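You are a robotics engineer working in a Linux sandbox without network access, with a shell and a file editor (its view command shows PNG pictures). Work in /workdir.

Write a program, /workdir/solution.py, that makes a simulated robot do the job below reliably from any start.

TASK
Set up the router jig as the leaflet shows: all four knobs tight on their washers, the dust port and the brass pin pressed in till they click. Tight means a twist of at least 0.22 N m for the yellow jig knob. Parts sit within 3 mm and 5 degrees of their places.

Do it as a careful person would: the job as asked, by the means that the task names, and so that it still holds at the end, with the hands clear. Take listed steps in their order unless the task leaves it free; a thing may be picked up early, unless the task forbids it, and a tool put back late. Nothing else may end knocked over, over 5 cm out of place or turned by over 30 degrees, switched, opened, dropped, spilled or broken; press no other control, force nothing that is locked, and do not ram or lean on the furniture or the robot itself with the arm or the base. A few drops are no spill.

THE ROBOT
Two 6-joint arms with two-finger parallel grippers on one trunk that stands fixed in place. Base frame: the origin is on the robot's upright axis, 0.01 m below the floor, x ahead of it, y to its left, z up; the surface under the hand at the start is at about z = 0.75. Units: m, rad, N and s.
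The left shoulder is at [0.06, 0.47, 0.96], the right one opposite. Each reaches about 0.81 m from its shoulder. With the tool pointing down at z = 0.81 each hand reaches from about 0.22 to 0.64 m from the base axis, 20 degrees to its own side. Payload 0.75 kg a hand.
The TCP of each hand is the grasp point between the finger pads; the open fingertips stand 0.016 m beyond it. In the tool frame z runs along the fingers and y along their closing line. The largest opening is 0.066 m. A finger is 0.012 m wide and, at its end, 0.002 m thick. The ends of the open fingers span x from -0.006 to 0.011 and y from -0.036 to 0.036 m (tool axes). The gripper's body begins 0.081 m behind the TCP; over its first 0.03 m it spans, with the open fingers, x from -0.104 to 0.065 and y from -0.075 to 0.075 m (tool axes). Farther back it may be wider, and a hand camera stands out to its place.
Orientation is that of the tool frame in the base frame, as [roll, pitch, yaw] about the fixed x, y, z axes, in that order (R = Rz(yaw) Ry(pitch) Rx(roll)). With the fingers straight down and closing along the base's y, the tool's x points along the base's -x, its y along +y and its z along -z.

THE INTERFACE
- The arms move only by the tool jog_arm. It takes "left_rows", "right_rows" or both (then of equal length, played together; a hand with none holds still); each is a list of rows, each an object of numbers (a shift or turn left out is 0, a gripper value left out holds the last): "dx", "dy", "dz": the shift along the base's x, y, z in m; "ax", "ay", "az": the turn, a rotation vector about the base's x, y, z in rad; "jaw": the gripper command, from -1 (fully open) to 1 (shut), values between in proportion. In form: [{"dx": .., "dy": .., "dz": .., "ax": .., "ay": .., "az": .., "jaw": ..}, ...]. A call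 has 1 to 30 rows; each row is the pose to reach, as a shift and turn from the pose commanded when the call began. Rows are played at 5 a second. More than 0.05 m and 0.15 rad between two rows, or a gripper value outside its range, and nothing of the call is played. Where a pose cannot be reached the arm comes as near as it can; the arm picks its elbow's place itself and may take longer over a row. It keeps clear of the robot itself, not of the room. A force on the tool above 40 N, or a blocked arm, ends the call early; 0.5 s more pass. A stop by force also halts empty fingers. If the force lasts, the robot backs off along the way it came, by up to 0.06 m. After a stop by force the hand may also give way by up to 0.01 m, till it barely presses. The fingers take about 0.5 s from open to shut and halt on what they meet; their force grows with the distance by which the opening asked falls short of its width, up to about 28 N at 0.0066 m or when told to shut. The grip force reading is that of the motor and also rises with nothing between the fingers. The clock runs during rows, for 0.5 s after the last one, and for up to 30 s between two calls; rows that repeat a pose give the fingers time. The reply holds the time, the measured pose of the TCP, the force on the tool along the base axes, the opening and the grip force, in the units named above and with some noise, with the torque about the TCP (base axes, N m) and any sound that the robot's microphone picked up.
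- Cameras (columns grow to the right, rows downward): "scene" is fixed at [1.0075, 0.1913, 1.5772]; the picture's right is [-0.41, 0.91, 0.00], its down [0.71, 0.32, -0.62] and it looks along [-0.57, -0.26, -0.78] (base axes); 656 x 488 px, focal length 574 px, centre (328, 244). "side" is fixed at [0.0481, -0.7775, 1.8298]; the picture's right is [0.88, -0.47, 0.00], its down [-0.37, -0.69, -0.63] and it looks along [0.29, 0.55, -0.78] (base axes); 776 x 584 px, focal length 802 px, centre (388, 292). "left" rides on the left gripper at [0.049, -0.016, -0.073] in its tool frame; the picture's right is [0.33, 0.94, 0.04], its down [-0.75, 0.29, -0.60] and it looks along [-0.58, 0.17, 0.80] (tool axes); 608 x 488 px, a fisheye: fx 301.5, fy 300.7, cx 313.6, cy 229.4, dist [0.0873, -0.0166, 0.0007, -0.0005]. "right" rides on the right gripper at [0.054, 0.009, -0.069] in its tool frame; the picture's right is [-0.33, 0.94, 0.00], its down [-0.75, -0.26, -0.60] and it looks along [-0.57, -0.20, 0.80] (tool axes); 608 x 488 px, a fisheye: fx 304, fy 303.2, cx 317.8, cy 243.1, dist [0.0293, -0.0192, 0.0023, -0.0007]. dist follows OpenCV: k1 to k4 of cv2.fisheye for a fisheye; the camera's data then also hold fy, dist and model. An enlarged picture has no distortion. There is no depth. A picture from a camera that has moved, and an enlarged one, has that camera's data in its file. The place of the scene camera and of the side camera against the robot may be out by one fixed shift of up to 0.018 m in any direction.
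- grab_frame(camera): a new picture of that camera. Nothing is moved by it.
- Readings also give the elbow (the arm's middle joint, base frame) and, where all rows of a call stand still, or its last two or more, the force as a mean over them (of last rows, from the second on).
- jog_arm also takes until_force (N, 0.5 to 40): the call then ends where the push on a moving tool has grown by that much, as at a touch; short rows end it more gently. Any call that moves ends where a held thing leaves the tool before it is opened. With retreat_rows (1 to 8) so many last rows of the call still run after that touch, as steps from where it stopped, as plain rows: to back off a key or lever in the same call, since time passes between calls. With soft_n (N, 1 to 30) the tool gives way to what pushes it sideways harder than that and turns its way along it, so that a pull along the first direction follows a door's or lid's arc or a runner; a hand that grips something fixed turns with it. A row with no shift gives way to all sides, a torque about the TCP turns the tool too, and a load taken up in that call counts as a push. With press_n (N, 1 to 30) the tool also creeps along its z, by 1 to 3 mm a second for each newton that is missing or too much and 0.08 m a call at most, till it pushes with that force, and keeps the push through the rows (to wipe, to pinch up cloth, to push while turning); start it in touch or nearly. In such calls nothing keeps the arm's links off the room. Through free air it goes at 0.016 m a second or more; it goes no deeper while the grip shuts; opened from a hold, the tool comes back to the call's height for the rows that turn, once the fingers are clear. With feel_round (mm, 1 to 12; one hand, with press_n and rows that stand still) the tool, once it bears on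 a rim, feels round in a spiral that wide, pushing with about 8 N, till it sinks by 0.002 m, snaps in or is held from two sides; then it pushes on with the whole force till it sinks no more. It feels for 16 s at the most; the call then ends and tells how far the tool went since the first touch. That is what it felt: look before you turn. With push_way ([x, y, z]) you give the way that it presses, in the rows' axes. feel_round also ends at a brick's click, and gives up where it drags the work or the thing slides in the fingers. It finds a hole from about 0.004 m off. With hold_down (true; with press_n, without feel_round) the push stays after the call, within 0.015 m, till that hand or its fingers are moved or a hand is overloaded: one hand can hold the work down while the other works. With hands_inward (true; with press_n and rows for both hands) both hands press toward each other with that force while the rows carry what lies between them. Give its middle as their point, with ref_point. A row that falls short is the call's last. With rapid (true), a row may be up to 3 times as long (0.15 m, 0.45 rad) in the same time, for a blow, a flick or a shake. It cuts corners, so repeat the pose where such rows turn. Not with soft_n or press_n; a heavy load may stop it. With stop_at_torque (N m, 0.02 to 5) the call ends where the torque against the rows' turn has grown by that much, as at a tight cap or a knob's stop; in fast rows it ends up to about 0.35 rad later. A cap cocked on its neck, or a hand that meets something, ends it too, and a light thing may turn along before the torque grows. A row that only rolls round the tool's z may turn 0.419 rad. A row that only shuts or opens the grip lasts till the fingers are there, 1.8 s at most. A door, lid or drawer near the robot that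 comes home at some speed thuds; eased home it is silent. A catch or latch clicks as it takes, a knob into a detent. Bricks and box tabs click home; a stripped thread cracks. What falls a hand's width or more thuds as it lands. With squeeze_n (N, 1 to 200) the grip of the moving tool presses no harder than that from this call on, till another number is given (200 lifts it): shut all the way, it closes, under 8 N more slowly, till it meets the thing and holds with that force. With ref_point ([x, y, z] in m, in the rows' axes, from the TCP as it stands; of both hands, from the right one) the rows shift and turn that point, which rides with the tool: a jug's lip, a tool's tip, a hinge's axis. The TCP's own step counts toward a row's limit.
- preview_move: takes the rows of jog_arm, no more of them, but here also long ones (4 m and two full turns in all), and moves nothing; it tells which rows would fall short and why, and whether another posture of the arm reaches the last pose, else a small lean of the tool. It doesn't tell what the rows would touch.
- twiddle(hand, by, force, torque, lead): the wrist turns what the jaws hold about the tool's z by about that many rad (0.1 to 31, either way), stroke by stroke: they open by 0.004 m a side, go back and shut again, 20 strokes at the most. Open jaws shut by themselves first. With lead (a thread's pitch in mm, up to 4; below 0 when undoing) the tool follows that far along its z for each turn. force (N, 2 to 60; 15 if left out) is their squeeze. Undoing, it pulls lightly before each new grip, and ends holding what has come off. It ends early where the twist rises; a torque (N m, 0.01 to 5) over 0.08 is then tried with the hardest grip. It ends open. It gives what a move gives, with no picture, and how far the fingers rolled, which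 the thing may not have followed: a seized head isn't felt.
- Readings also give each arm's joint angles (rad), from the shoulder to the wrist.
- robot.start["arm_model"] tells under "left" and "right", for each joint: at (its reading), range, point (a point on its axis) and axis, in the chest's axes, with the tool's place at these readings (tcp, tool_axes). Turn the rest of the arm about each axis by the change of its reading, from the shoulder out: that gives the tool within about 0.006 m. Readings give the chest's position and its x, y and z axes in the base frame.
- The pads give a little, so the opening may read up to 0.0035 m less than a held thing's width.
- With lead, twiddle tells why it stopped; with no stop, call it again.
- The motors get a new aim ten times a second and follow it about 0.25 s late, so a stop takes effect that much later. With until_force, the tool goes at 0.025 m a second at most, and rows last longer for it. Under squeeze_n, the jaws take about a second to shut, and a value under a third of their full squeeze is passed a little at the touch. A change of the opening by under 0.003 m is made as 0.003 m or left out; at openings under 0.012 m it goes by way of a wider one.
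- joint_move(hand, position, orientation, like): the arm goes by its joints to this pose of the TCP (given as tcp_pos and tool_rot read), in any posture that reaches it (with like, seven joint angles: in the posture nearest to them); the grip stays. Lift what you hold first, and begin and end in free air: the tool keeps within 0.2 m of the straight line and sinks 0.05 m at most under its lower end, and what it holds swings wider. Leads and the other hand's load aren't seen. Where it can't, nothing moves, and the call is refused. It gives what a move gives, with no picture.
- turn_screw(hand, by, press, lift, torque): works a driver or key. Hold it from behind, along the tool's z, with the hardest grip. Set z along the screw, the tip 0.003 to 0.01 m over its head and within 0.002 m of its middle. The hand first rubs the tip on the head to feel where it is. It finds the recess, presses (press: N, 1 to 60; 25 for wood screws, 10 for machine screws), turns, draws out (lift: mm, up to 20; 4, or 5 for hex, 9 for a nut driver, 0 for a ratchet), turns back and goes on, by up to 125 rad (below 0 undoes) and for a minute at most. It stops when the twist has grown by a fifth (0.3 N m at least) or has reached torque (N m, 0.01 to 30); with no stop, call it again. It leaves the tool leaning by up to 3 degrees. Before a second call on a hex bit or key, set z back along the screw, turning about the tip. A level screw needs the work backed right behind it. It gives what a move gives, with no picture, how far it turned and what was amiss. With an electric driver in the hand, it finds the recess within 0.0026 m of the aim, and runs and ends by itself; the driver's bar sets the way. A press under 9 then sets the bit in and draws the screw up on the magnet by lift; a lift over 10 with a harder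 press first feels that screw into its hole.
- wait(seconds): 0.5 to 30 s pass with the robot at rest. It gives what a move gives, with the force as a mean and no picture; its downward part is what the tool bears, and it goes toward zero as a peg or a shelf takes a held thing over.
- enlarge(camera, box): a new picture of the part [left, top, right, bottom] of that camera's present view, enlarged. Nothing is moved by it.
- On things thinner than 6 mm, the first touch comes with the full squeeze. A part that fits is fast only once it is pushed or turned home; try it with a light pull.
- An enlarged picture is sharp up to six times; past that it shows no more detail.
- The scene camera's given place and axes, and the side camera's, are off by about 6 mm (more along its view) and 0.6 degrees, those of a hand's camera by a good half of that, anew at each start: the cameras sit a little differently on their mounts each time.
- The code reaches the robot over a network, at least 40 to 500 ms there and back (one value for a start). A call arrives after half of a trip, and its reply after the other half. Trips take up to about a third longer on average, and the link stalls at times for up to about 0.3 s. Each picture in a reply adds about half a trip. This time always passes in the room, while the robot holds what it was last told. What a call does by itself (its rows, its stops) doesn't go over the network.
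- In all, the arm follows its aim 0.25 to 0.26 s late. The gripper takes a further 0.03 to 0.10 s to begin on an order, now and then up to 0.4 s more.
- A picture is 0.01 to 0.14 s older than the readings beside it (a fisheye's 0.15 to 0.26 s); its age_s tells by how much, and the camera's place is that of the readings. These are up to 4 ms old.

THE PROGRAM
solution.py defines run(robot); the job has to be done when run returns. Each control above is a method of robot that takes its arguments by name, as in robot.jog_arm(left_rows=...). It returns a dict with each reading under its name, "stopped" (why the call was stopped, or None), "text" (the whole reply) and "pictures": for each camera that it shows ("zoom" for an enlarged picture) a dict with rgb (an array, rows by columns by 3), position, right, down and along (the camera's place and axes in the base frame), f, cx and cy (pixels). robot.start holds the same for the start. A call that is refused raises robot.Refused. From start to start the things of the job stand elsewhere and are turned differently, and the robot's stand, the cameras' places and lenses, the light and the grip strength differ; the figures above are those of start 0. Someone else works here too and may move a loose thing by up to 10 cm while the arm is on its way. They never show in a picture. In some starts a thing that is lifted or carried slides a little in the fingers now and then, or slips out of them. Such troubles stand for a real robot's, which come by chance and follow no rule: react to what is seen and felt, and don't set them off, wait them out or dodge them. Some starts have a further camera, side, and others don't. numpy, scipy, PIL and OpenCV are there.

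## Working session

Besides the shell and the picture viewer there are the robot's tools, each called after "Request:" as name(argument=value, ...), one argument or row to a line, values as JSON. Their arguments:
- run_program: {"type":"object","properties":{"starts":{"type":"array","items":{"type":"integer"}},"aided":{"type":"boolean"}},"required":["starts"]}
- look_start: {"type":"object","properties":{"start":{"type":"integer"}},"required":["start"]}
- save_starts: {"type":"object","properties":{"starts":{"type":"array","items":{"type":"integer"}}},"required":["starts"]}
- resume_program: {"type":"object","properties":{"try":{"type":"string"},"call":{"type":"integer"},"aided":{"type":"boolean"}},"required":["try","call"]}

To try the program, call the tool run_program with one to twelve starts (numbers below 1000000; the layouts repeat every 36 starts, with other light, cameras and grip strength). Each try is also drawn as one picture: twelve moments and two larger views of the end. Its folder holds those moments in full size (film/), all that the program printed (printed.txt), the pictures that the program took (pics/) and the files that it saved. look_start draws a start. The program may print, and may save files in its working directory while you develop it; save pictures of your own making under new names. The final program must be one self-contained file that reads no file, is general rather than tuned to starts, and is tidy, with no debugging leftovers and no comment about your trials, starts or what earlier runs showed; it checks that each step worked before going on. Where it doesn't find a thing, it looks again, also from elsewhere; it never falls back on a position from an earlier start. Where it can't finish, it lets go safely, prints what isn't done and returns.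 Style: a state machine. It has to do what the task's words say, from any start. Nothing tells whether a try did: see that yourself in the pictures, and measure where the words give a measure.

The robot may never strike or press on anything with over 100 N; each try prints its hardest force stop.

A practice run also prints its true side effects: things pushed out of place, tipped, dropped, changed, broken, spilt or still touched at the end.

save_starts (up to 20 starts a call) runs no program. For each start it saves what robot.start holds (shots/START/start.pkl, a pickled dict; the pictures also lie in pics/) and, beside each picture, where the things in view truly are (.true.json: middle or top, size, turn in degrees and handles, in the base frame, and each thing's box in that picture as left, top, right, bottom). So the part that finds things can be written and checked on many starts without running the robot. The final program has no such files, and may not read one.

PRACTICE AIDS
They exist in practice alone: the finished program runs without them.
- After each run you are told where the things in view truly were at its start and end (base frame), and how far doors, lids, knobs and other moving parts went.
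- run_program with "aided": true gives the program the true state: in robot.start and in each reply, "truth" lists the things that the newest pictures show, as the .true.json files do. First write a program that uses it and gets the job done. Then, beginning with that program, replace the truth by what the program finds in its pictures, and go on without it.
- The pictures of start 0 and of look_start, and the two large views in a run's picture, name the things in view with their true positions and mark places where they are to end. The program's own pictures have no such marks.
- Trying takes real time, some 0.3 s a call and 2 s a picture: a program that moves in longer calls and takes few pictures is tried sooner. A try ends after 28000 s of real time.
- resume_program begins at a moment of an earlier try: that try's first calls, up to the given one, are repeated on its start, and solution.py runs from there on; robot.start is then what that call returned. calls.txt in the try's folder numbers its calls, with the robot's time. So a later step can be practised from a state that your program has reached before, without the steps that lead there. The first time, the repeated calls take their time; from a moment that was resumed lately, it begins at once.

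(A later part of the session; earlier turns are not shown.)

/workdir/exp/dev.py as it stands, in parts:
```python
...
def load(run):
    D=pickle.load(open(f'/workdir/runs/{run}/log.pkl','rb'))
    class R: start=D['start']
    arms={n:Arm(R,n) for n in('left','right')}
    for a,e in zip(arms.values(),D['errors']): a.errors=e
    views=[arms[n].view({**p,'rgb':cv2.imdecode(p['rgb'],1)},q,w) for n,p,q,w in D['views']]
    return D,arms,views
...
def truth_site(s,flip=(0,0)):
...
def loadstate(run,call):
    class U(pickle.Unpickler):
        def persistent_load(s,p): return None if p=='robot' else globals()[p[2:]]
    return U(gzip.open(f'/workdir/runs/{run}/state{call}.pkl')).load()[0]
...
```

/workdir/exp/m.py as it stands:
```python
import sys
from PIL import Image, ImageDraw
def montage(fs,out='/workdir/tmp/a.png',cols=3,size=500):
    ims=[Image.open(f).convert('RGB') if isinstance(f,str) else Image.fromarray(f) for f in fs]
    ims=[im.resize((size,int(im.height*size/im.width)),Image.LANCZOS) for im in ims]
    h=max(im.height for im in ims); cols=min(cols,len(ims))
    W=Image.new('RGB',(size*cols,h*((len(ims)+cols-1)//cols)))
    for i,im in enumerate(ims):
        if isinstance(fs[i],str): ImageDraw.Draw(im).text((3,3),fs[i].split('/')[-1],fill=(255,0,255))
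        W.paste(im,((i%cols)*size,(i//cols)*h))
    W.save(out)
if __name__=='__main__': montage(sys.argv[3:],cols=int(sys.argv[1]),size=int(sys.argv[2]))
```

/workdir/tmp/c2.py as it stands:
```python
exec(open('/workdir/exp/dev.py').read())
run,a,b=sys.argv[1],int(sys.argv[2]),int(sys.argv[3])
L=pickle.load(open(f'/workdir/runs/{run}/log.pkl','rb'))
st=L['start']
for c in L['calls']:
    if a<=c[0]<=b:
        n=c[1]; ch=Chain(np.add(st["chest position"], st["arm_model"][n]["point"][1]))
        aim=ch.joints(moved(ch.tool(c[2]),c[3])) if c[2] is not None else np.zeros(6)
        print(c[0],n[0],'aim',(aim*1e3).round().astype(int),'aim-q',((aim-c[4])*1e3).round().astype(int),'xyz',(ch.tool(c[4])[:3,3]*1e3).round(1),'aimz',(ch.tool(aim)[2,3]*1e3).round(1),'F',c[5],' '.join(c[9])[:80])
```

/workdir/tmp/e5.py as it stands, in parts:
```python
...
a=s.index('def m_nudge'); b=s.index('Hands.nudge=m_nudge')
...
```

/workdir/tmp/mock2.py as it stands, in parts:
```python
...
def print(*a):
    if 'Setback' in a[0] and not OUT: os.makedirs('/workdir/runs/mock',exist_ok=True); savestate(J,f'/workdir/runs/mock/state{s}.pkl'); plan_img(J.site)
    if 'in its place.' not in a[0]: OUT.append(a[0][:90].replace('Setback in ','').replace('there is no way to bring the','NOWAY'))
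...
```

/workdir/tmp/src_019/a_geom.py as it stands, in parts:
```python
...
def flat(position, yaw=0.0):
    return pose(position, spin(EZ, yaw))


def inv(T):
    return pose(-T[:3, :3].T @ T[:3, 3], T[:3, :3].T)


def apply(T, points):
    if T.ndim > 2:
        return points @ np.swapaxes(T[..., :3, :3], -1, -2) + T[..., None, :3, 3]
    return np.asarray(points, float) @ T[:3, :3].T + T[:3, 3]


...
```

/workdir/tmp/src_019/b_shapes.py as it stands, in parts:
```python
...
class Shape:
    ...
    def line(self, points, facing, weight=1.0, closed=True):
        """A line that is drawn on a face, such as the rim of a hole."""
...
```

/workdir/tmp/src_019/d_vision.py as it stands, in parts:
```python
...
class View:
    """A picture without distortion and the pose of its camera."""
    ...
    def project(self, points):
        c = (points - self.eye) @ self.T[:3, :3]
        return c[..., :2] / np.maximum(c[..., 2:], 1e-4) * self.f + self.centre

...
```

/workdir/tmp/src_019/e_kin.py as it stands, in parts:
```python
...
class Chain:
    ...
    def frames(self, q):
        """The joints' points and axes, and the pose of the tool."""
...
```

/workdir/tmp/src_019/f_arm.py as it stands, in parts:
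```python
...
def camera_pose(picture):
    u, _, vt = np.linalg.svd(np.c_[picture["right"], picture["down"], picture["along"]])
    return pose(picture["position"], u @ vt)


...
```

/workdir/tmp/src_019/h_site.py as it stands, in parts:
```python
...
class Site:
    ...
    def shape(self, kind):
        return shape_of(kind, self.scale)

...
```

```bash
cd /workdir && python3 tmp/c2.py 019_start35 486 494; sed -n 320,350p runs/019_start35/log.txt | cut -c1-150; cd runs/019_start35;  python3 /workdir/exp/m.py 3 600 see061.jpg see071.jpg see072.jpg see073.jpg see074.jpg /workdir/shots/35/pics/000_scene.png
```

```text
486 l aim [-124  201 1996  768 1034  435] aim-q [ 2 -3  5 14 -4 -1] xyz [443.6 399.9 905.2] aimz 906.2 F [1.1, 1.0, 2.8] 
487 l aim [ -96  525 2067 1253  696  838] aim-q [ 0 54 14 21  0 67] xyz [486.8 389.8 806. ] aimz 782.2 F [1.4, 0.1, 32.0] 
490 l aim [0 0 0 0 0 0] aim-q [   98  -471 -2053 -1265  -693  -763] xyz [490.7 390.1 808.1] aimz 1759.6 F [-2.3, -2.2, 2.4] stopped in row 4 (left hand): the force on the tool passed its limit at 45 N (th
491 l aim [0 0 0 0 0 0] aim-q [   98  -471 -2053 -1265  -693  -763] xyz [490.7 390.1 808.1] aimz 1759.6 F [-2.4, -2.4, 2.6] 
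493 l aim [ -98  327 2035 1140  738  927] aim-q [  0 -34 -11  -3   8   4] xyz [491.5 390.7 849.4] aimz 867.2 F [-0.6, 0.2, -4.2] 
494 l aim [-142  -57 1939  475 1225  264] aim-q [ -1 -34 -12  -1   7  -8] xyz [409.  432.8 976.1] aimz 991.1 F [0.6, -0.6, -4.0] 
   #69 comb sup=0.84/0.77 n=364 d=[-0.1  0.2  0.3] [12.  7. -1.]
    offset [-0.9 -0.7 23.5] tilt 9 F [-13.7, 15.8, 11.1]
   #70 comb sup=0.84/0.76 n=364 d=[-0.  0.  0.] [ 1.  4. -1.]
    offset [-0.5 -0.7 24.8] tilt 6 F [12.2, -14.6, -4.4]
   #71 comb sup=0.85/0.79 n=305 d=[-0.  -0.  -0.1] [-2.  3.  0.]
    offset [-0.5 -0.1  0.2] tilt 3 F [-9.0, 10.6, 5.9]
CHECK comb call=545 real=1224 cpu=155
   #72 jig sup=0.92/0.90 n=372 d=[ 0.6 -0.5 -0.3] [ 0. -0.  0.]
   #73 inspect True sup=0.81 n=554 [-0.4 -0.2  0.2] tilt 2
>> The comb is in its place.
CHOOSE comb call=547 real=1228 cpu=157
    plan comb seat left 7.1 at [477.5 394.3 730.8] lean 1 open 63
TAKE comb call=547 real=1229 cpu=158
   #74 comb sup=0.83/0.71 n=523 d=[-0.7 -0.1 -0.4] [ 8.  1. -6.]
    trim [0.4 0.2 1.1] [-0.  1. -0.] call 553
    jog554  q6=-0.95 w=51.4 g=32.4 F [-2.9, 1.6, 3.5] M [0.05, 0.25, 0.01] []
   #75 comb sup=0.82/0.76 n=510 d=[-0.1  0.2  0.2] [-6. -2.  1.]
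CARRY comb call=556 real=1246 cpu=158
    dest False [343.7  39.5 740.3] lean 0 cam 0.0
CHOOSE comb call=564 real=1260 cpu=158
    plan comb seat right 0.2 at [344.3  40.5 740.3] lean 5 open 63
TAKE comb call=564 real=1260 cpu=159
   #76 comb sup=0.06/0.01 n=496 d=[14.9 -3.3  3. ] [   0.   -2. -179.]
>> Setback in TAKE: the comb is not where it was
RECOVER comb call=571 real=1274 cpu=161
   #77 jig sup=0.89/0.88 n=493 d=[-0.7  0.1  0.3] [ 1. -0. -2.]
SEARCH comb call=576 real=1283 cpu=161
   cand 46 comb [0.44, 0.02]
   #78 id comb sup=0.86 tint=0.90 at=[425.6  32.3 738.2] tilt=0 h=-2.3
     -> 0.79
CHOOSE comb call=582 real=1297 cpu=163
```

View /workdir/tmp/a.png

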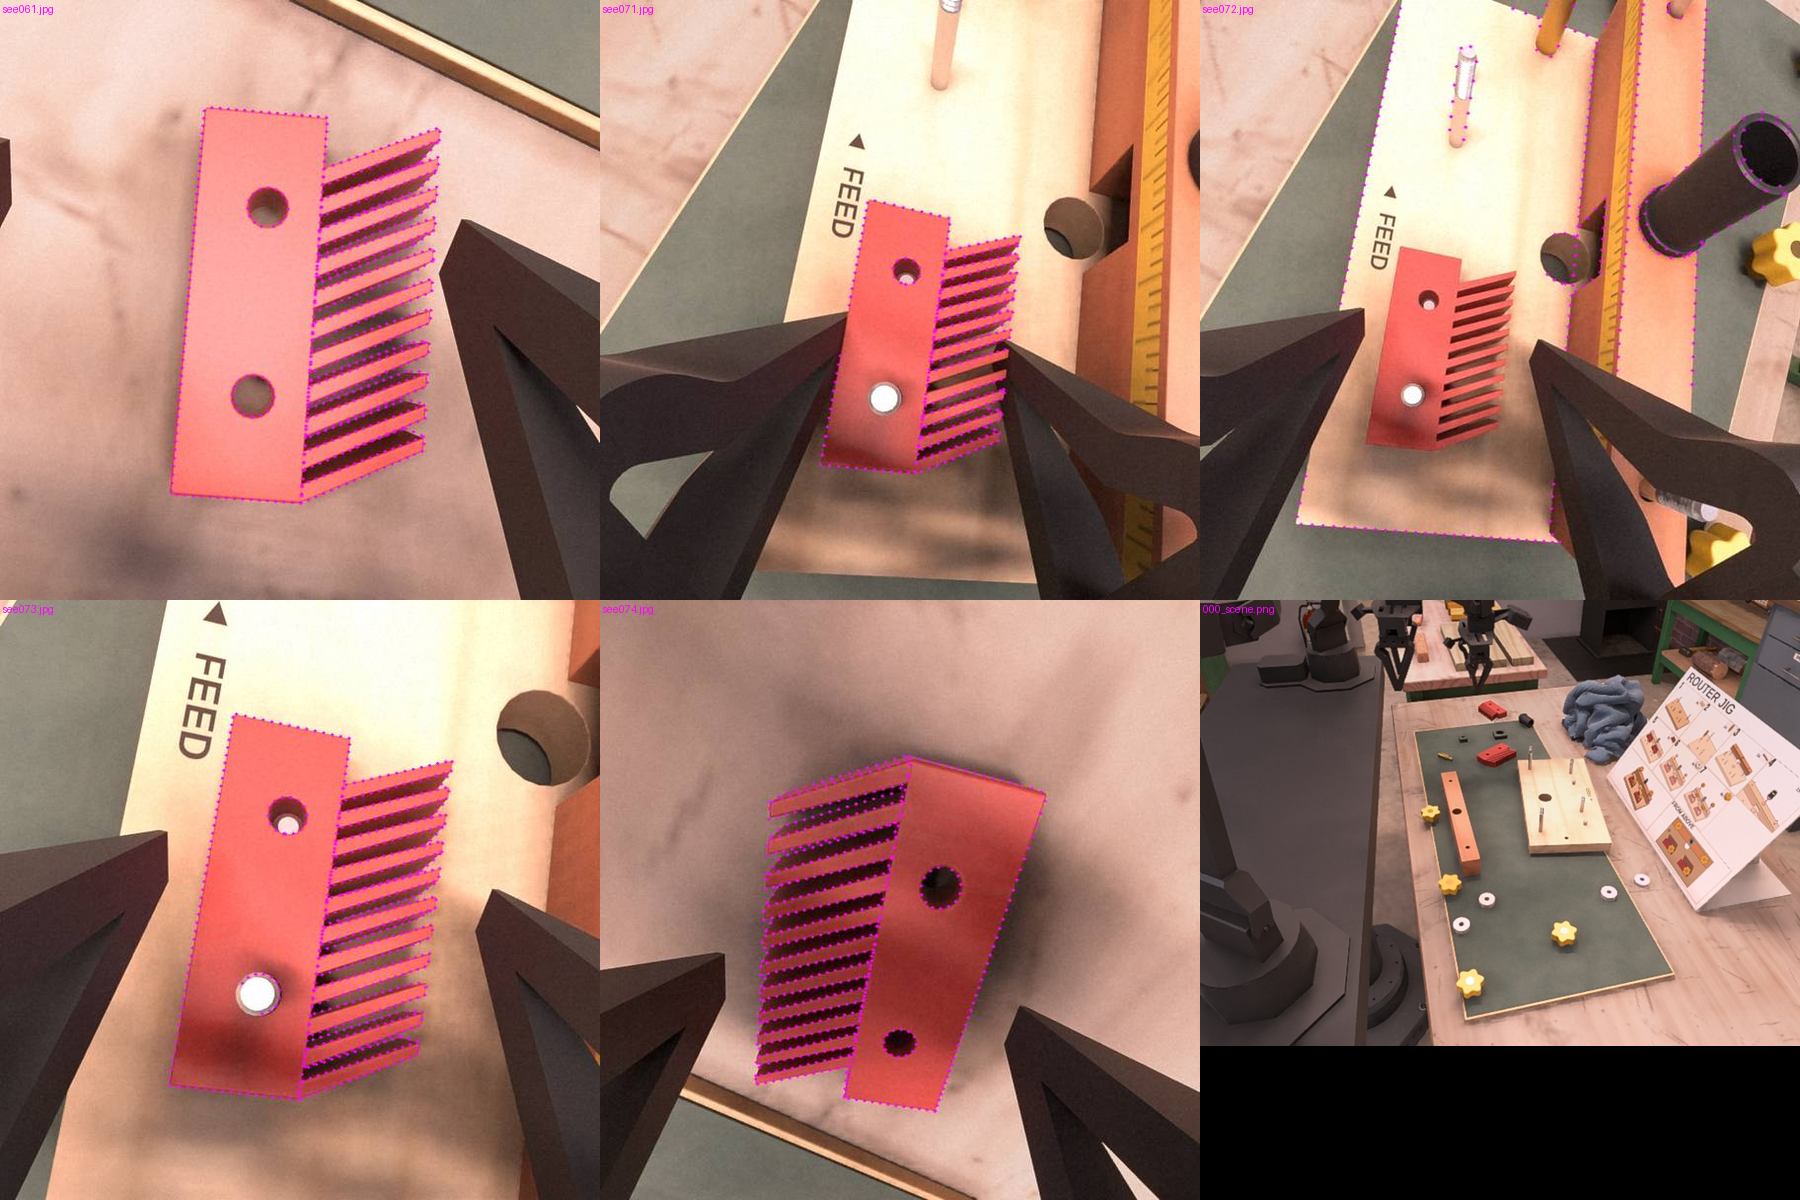

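```bash
cd /workdir && cat src/g_room.py | sed -n 1,112p; cat > tmp/t6.py <<'EOF'
exec(open('/workdir/exp/dev.py').read())
np.set_printoptions(precision=3)
J=loadstate('019_start35',490); a=J.arms[0]; T=a.tool; print(T, (T@a.mount)[:3,3], a.chain.frames(a.reading+a.offsets)[0][2:4], J.site.table)
J=loadstate('019_start35',482); m=J.move; print(m.T@m.grasp)
EOF
python3 tmp/t6.py; ls shots/35/pics runs/019_start35/film; grep -n "^48[5-9]\|^490" runs/019_start35/calls.txt | cut -c1-100
```

```text
# ---------------------------------------------------------------- clearance, travel and viewpoints

PLATFORM = lattice((-0.2, 0.19), (-0.62, 0.62), (0.875,))
SPAN = 0.595


@functools.lru_cache(maxsize=None)
def hand_points(opening_mm):
    """Points on the gripper in groups, each with the room it needs beside and below it."""
    def outlines(levels, count):
        points = []
        for z, side in itertools.product(levels, (1, -1)):
            a, _, b, _ = finger_section(z, opening_mm * MM, side)
            points.append(lattice(np.linspace(a[0], b[0], count), (a[1], b[1]), (z,)))
        return np.concatenate(points) * MM

    body = lattice(np.linspace(-100, 62, 6), np.linspace(-70, 70, 5), (-81,))
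    back = np.r_[lattice((-100, 0, 62), (-70, 0, 70), (-111,)), lattice((-50, 50), (-50, 50), (-160, -220))]
    camera = lattice((42, 64), (-28, 0, 28), (-60,))
    return [(outlines((TIP, 12, 6, 0), 3), 2, 0.8), (outlines((-8, -16, -26, -38, -52, -66), 4), 5, 3),
            (np.r_[body, back, camera] * MM, 16, 6)]


class Relief:
    """The height of everything that stands on the table, seen from above."""

    CELL, CORNER, SIZE = 2 * MM, np.array([-0.05, -0.9]), (500, 900)

    def __init__(self, floor, clouds):
        heights = np.full(self.SIZE, floor, np.float32)
        for cloud in sorted(clouds, key=lambda c: c[:, 2].max()):
            outline = cv2.convexHull(((cloud[:, :2] - self.CORNER) / self.CELL * 8).astype(np.int32)[:, ::-1].copy())
            cv2.fillConvexPoly(heights, outline, float(cloud[:, 2].max()), shift=3)
        self.layers = {0: heights}

    def height(self, points, beside=0):
        """The greatest height within so many millimetres of each point."""
        if beside not in self.layers:
            size = 2 * round(beside * MM / self.CELL) + 1
            self.layers[beside] = cv2.dilate(self.layers[0], cv2.getStructuringElement(cv2.MORPH_ELLIPSE, (size, size)))
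        cells = np.clip(np.rint((points[..., :2] - self.CORNER) / self.CELL).astype(int), 0, np.array(self.SIZE) - 1)
        return self.layers[beside][cells[..., 0], cells[..., 1]]

    def room(self, tools, opening, load=None, wider=0):
        """How far a gripper, and its load, could sink from each of these poses."""
        groups = hand_points(round(opening / MM)) + ([] if load is None else [(load, 4, 0)])
        room = np.full(len(tools), np.inf)
        for points, beside, below in groups:
            for part in np.array_split(np.arange(len(tools)), len(tools) // 1000 + 1):
                world = apply(tools[part], points)
                spare = (world[..., 2] - self.height(world, beside + wider)).min(-1) - below * MM
                room[part] = np.minimum(room[part], spare)
        return room


def raised(arm, T, rise):
    """T higher by rise, and drawn in as far as the arm needs to get there."""
    wrist = T[..., :3, 3] - T[..., :3, 2] * WRIST + EZ * rise - arm.chain.shoulder
    out = wrist * [1, 1, 0]
    excess = np.maximum(1 - np.sqrt(np.maximum(SPAN ** 2 - wrist[..., 2] ** 2, 0.01)) / lengths(out), 0)
    return shifted(T, EZ * rise - out * excess[..., None])


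def travel(arm, goal, relief, load=None, opening=None):
    """Takes the tool to the goal over whatever lies between, and no higher than needed."""
    start, widest = arm.tool, max(arm.width, opening or 0)
    routes = []
    for rise in np.arange(0, 0.3, 0.015):
        height = min(start[2, 3], goal[2, 3]) + rise
        ends = [[raised(arm, T, h) for h in np.arange(0.015, height - T[2, 3] + 1e-6, 0.015)] for T in (start, goal)]
        up, down = (arm.joints(np.array([T] + more)) for T, more in zip((start, goal), ends))
        up[0] = arm.reading
        count = int(np.max(np.abs(down[-1] - up[-1]) / [0.02, 0.02, 0.025, 0.06, 0.06, 0.08])) + 2
        across = np.linspace(up[-1], down[-1], count)
        path = np.r_[up[:-1], across, down[-2::-1]]
        if np.isnan(path).any() or (path[:, 4] > HIGHEST[4] + 0.08).any():
            continue
        tools = arm.chain.tool(across + arm.offsets)
        away = np.minimum(*(lengths(tools[:, :2, 3] - T[:2, 3]) + 0.1 * np.abs(across - q).max(1)
                            for T, q in ((start, up[0]), (goal, down[0]))))
        near = relief.room(tools, widest, load)
        far = relief.room(tools, widest, load, wider=12) - 0.015
        routes.append((min(np.where(away < 0.015, near, far).min(), 0), -rise, np.r_[up[1:-1], across[::3], down[::-1]]))
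        if routes[-1][0] == 0:
            break
    if not routes or max(r[0] for r in routes) < -0.012:
        raise Setback(f"no free way for the {arm.name} arm")
    path = max(routes, key=lambda r: r[:2])[2]
    last = np.linspace(path[-2], path[-1], 4)[1:]
    arm.follow(np.r_[path[:-1], last], opening)
    arm.anchor()


def viewpoints(arm, targets, distances, relief, load=None):
    """Free poses from which the hand's camera faces the targets, and the share of them that each shows."""
    centre, mount = targets.mean(0), arm.mount
    outward = heading(centre - arm.chain.shoulder)
    turn, lean, swing, distance = lattice(np.arange(12) * 30 * DEG, np.array([-15, 0, 15, 30, 42]) * DEG,
                                          np.array([-20, 0, 20]) * DEG, distances).T
    rotations = spin(EZ, outward) @ spin(EX, swing) @ spin(EY, -lean) @ spin(EZ, turn) @ DOWN
    spot = mount[:3, 3] + distance[:, None] * unit([-0.3, 0, 1])
    tools = pose(centre - (rotations @ spot[..., None])[..., 0], rotations)
    tools = tools[arm.reaches(tools, 0.06) & (lengths((tools[:, :3, 3] - arm.chain.shoulder)[:, :2]) > 0.19)]
    tools = tools[relief.room(tools, WIDEST, load, wider=12) > 0.015]
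    local = (targets - tools[:, None, :3, 3]) @ tools[:, :3, :3]
    spots = arm.pixels(apply(inv(mount), local))
    shown = ((spots > arm.field[0] + 10) & (spots < arm.field[1] - 10)).all(-1)
    shown &= ~finger_shape(WIDEST).solids.hide(mount[:3, 3], local.reshape(-1, 3)).reshape(shown.shape)
    steepness = unit((tools @ mount)[:, :3, 3] - centre)[:, 2]
    return tools, shown.mean(1) * np.clip((steepness - 0.45) / 0.3, 0, 1)
[[ 0.218 -0.918  0.332  0.491]
 [-0.723 -0.38  -0.577  0.383]
 [ 0.656 -0.114 -0.746  0.806]
 [ 0.     0.     0.     1.   ]] [0.486 0.391 0.89 ] [array([0.251, 0.485, 1.199]), array([0.425, 0.498, 0.955])] 0.7304943956016912
[[ 0.32  -0.909  0.266  0.474]
 [-0.696 -0.416 -0.585  0.381]
 [ 0.643  0.003 -0.766  0.748]
 [ 0.     0.     0.     1.   ]]
runs/019_start35/film:
00_0s.png
01_50s.png
02_102s.png
03_222s.png
04_372s.png
05_573s.png
06_786s.png
07_973s.png
08_1199s.png
09_1644s.png
10_2024s.png
11_2479s.png

shots/35/pics:
000_left.json
000_left.png
000_left.true.json
000_right.json
000_right.png
000_right.true.json
000_scene.json
000_scene.png
000_scene.true.json
000_side.json
000_side.png
000_side.true.json
485:485 960.8 s joint_move
486:486 964.6 s jog_arm
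487:487 968.5 s jog_arm
488:488 969.5 s joint_move
489:489 969.8 s enlarge
490:490 972.9 s jog_arm
```

```bash
cd /workdir && grep -n "^def " exp/dev.py; cat > tmp/t7.py <<'EOF'
exec(open('/workdir/exp/dev.py').read())
import json,os
ims=[]
for s in sys.argv[1:]:
  st=pickle.load(open(f'/workdir/shots/{s}/start.pkl','rb'))
  for cam in ('scene','side'):
    if cam not in st['pictures']: continue
    p=st['pictures'][cam]; v=View(p,camera_pose(p)); img=cv2.resize(p['rgb'],None,fx=1.5,fy=1.5,interpolation=cv2.INTER_CUBIC)[...,::-1].copy()
    site=truth_site(int(s),(0,0)); B=site.board
    if B[1,0]<0: B=B@flat((0,0,0),np.pi)
    for u in (.42,.5,.6):
        for z,c in ((-.009,(0,0,255)),):
            a,b=v.project(apply(B,np.array([[u,-.3,z],[u,.3,z]])))*1.5; cv2.line(img,tuple(int(x) for x in a),tuple(int(x) for x in b),c,1)
    if s=='35':
        a,b=v.project(np.array([[.441,.505,.798],[.441,.505,.73]]))*1.5; cv2.line(img,tuple(int(x) for x in a),tuple(int(x) for x in b),(255,0,255),2)
    cv2.imwrite(f'/workdir/tmp/v{s}{cam}.png',img); ims.append(f'/workdir/tmp/v{s}{cam}.png')
os.system('python3 /workdir/exp/m.py 2 950 '+' '.join(ims))
EOF
python3 tmp/t7.py 35 0
```

```text
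7:def tr(s,name): return [t for t in TRUTH[s%36] if name in t['name']]
8:def camT(p):
10:def draw(view,items,img=None):
17:def bundle(make,P,free,obs,iters=3,prior=None,verbose=True):
41:def load(run):
49:def truth_site(s,flip=(0,0)):
62:def dummy_arms():
65:def load2(run):
74:def loadstate(run,call):
78:def savestate(job,path):
85:def why(arm,tools,width,relief,rise=0):
95:def shots(run):
100:def picview(S,D,n):
104:def states(run): return [(m[1],m[2],int(m[3])) for m in re.finditer(r'^([A-Z]+) (.*) call=(\d+)',open(f'/workdir/runs/{run}/log.txt').read(),re.M)]
105:def cal(): pass
```

View /workdir/tmp/a.png

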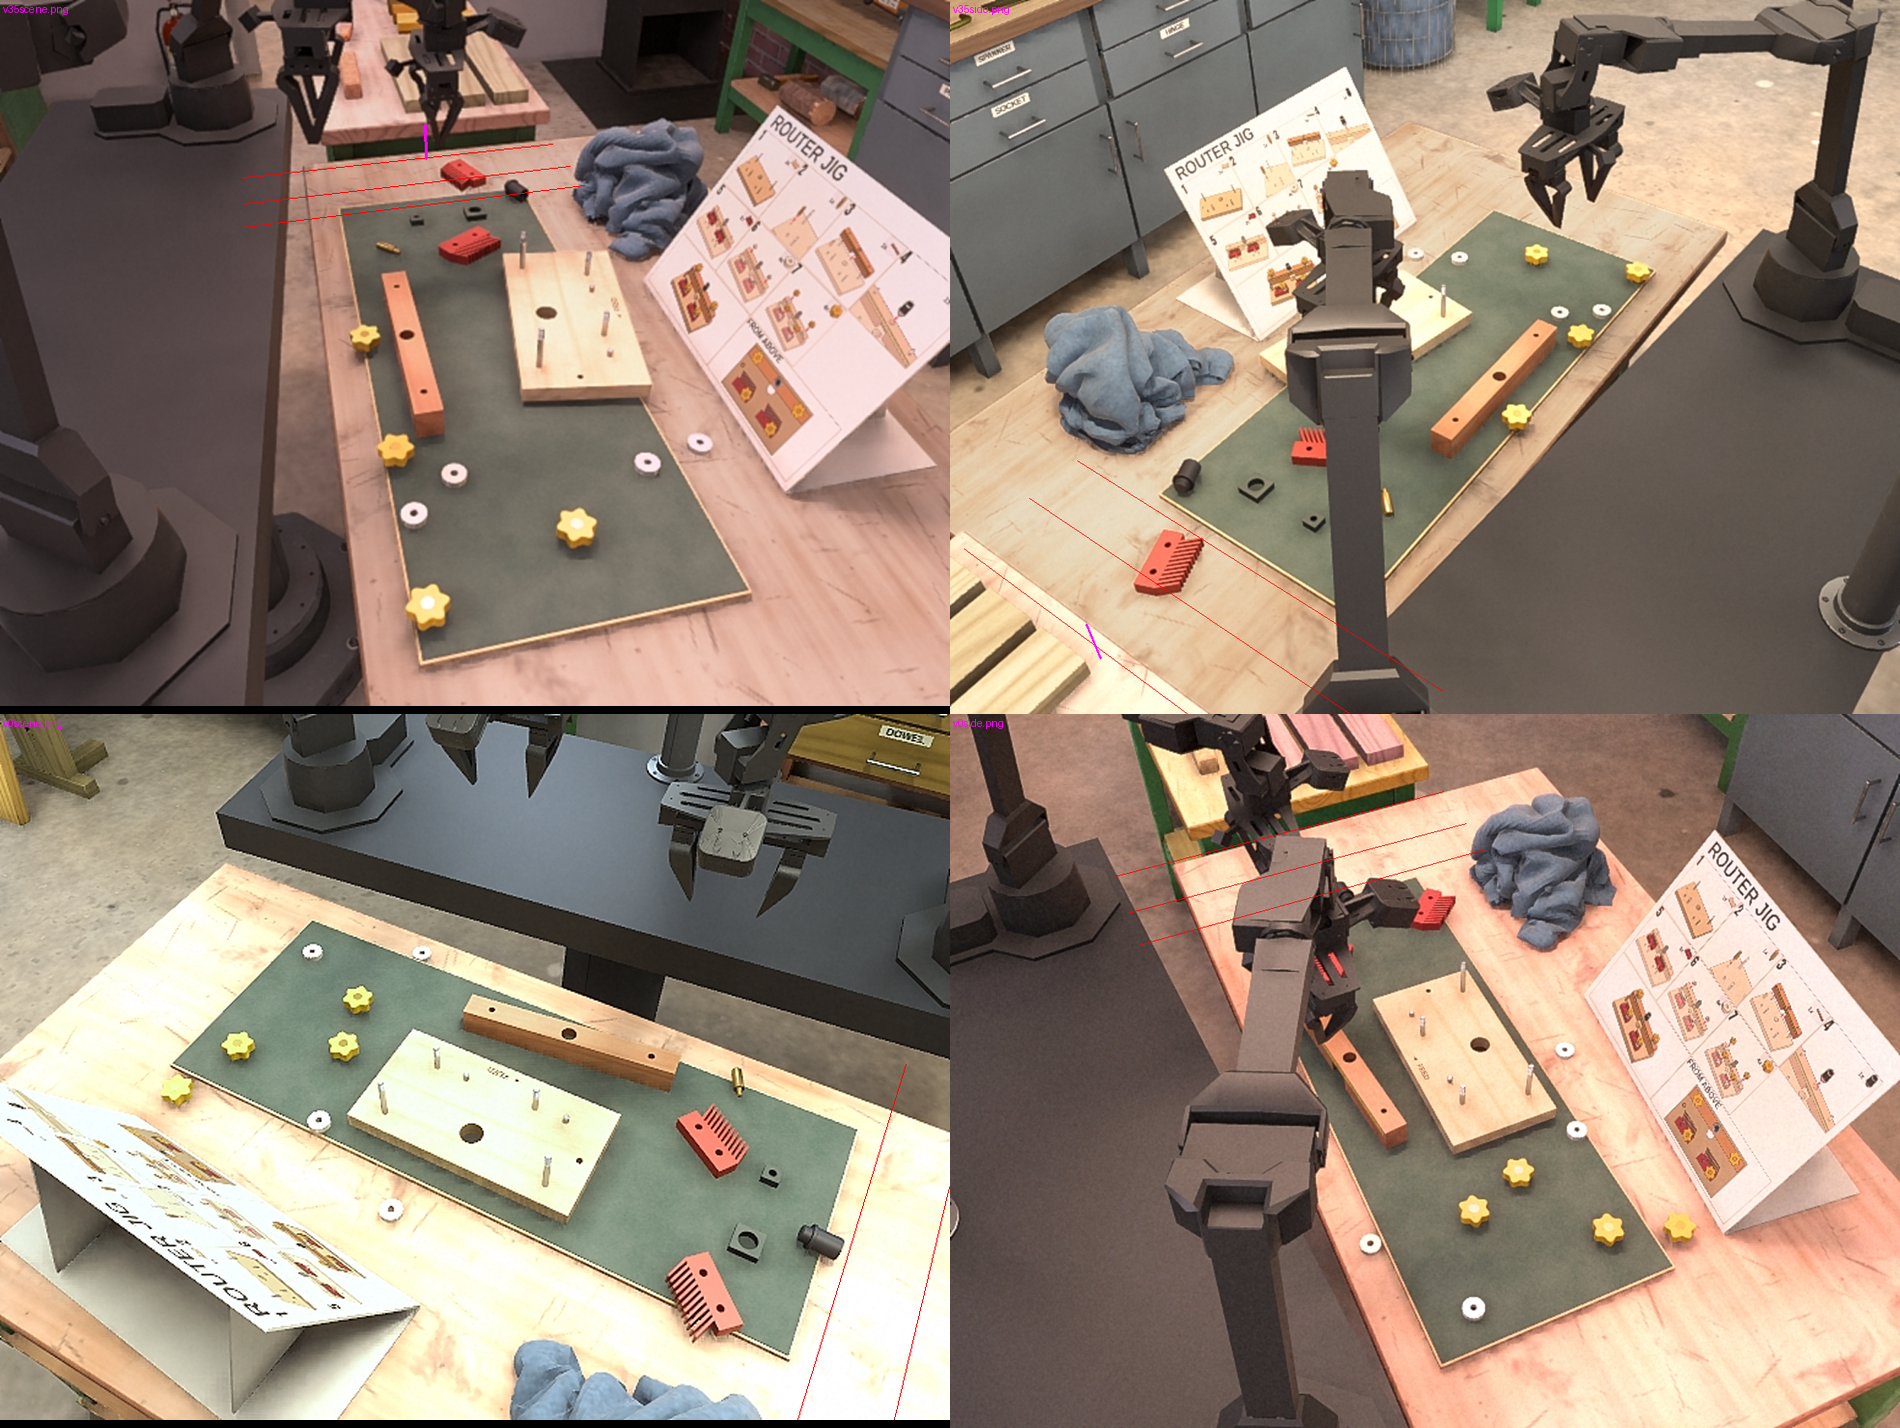

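```bash
cd /workdir && cat > tmp/t7.py <<'EOF'
exec(open('/workdir/exp/dev.py').read())
import json,os
ims=[]
for s in range(36):
  st=pickle.load(open(f'/workdir/shots/{s}/start.pkl','rb'))
  site=truth_site(int(s),(0,0)); B=site.board
  if B[1,0]<0: B=B@flat((0,0,0),np.pi)
  us=[apply(inv(B)@p.T,site.shape(p.kind).corners)[:,0] for p in site.loose]
  print(s,round(min(u.min() for u in us),3),round(max(u.max() for u in us),3),end='; ')
  for cam in ('scene','side'):
    if cam not in st['pictures']: continue
    p=st['pictures'][cam]; v=View(p,camera_pose(p)); img=p['rgb'][...,::-1].copy()
    c=v.project(apply(B,np.array([[.6,0,.03]])))[0]
    if not (30<c[0]<img.shape[1]-30 and 30<c[1]<img.shape[0]-30): continue
    for u,z,col in ((.585,-.009,(0,0,255)),(.585,.066,(255,0,0))):
        a,b=v.project(apply(B,np.array([[u,-.3,z],[u,.3,z]]))); cv2.line(img,tuple(int(x) for x in a),tuple(int(x) for x in b),col,1)
    img=cv2.getRectSubPix(img,(260,200),tuple(float(x) for x in c))
    cv2.imwrite(f'/workdir/tmp/v{s}{cam}.png',img); ims.append(f'/workdir/tmp/v{s}{cam}.png'); break
os.system('python3 /workdir/exp/m.py 6 310 '+' '.join(ims[:30]))
EOF
python3 tmp/t7.py; rm tmp/v*.png
```

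```text
0 -0.37 0.401; 1 -0.387 0.395; 2 -0.38 0.443; 3 -0.378 0.364; 4 -0.384 0.461; 5 -0.405 0.442; 6 -0.391 0.457; 7 -0.419 0.334; 8 -0.39 0.491; 9 -0.412 0.443; 10 -0.375 0.379; 11 -0.396 0.413; 12 -0.334 0.445; 13 -0.386 0.379; 14 -0.405 0.359; 15 -0.394 0.398; 16 -0.381 0.439; 17 -0.389 0.466; 18 -0.405 0.319; 19 -0.411 0.406; 20 -0.386 0.304; 21 -0.387 0.431; 22 -0.393 0.433; 23 -0.385 0.441; 24 -0.377 0.436; 25 -0.38 0.468; 26 -0.391 0.436; 27 -0.389 0.405; 28 -0.39 0.436; 29 -0.388 0.475; 30 -0.346 0.414; 31 -0.368 0.427; 32 -0.396 0.468; 33 -0.402 0.372; 34 -0.385 0.41; 35 -0.38 0.525; 
```

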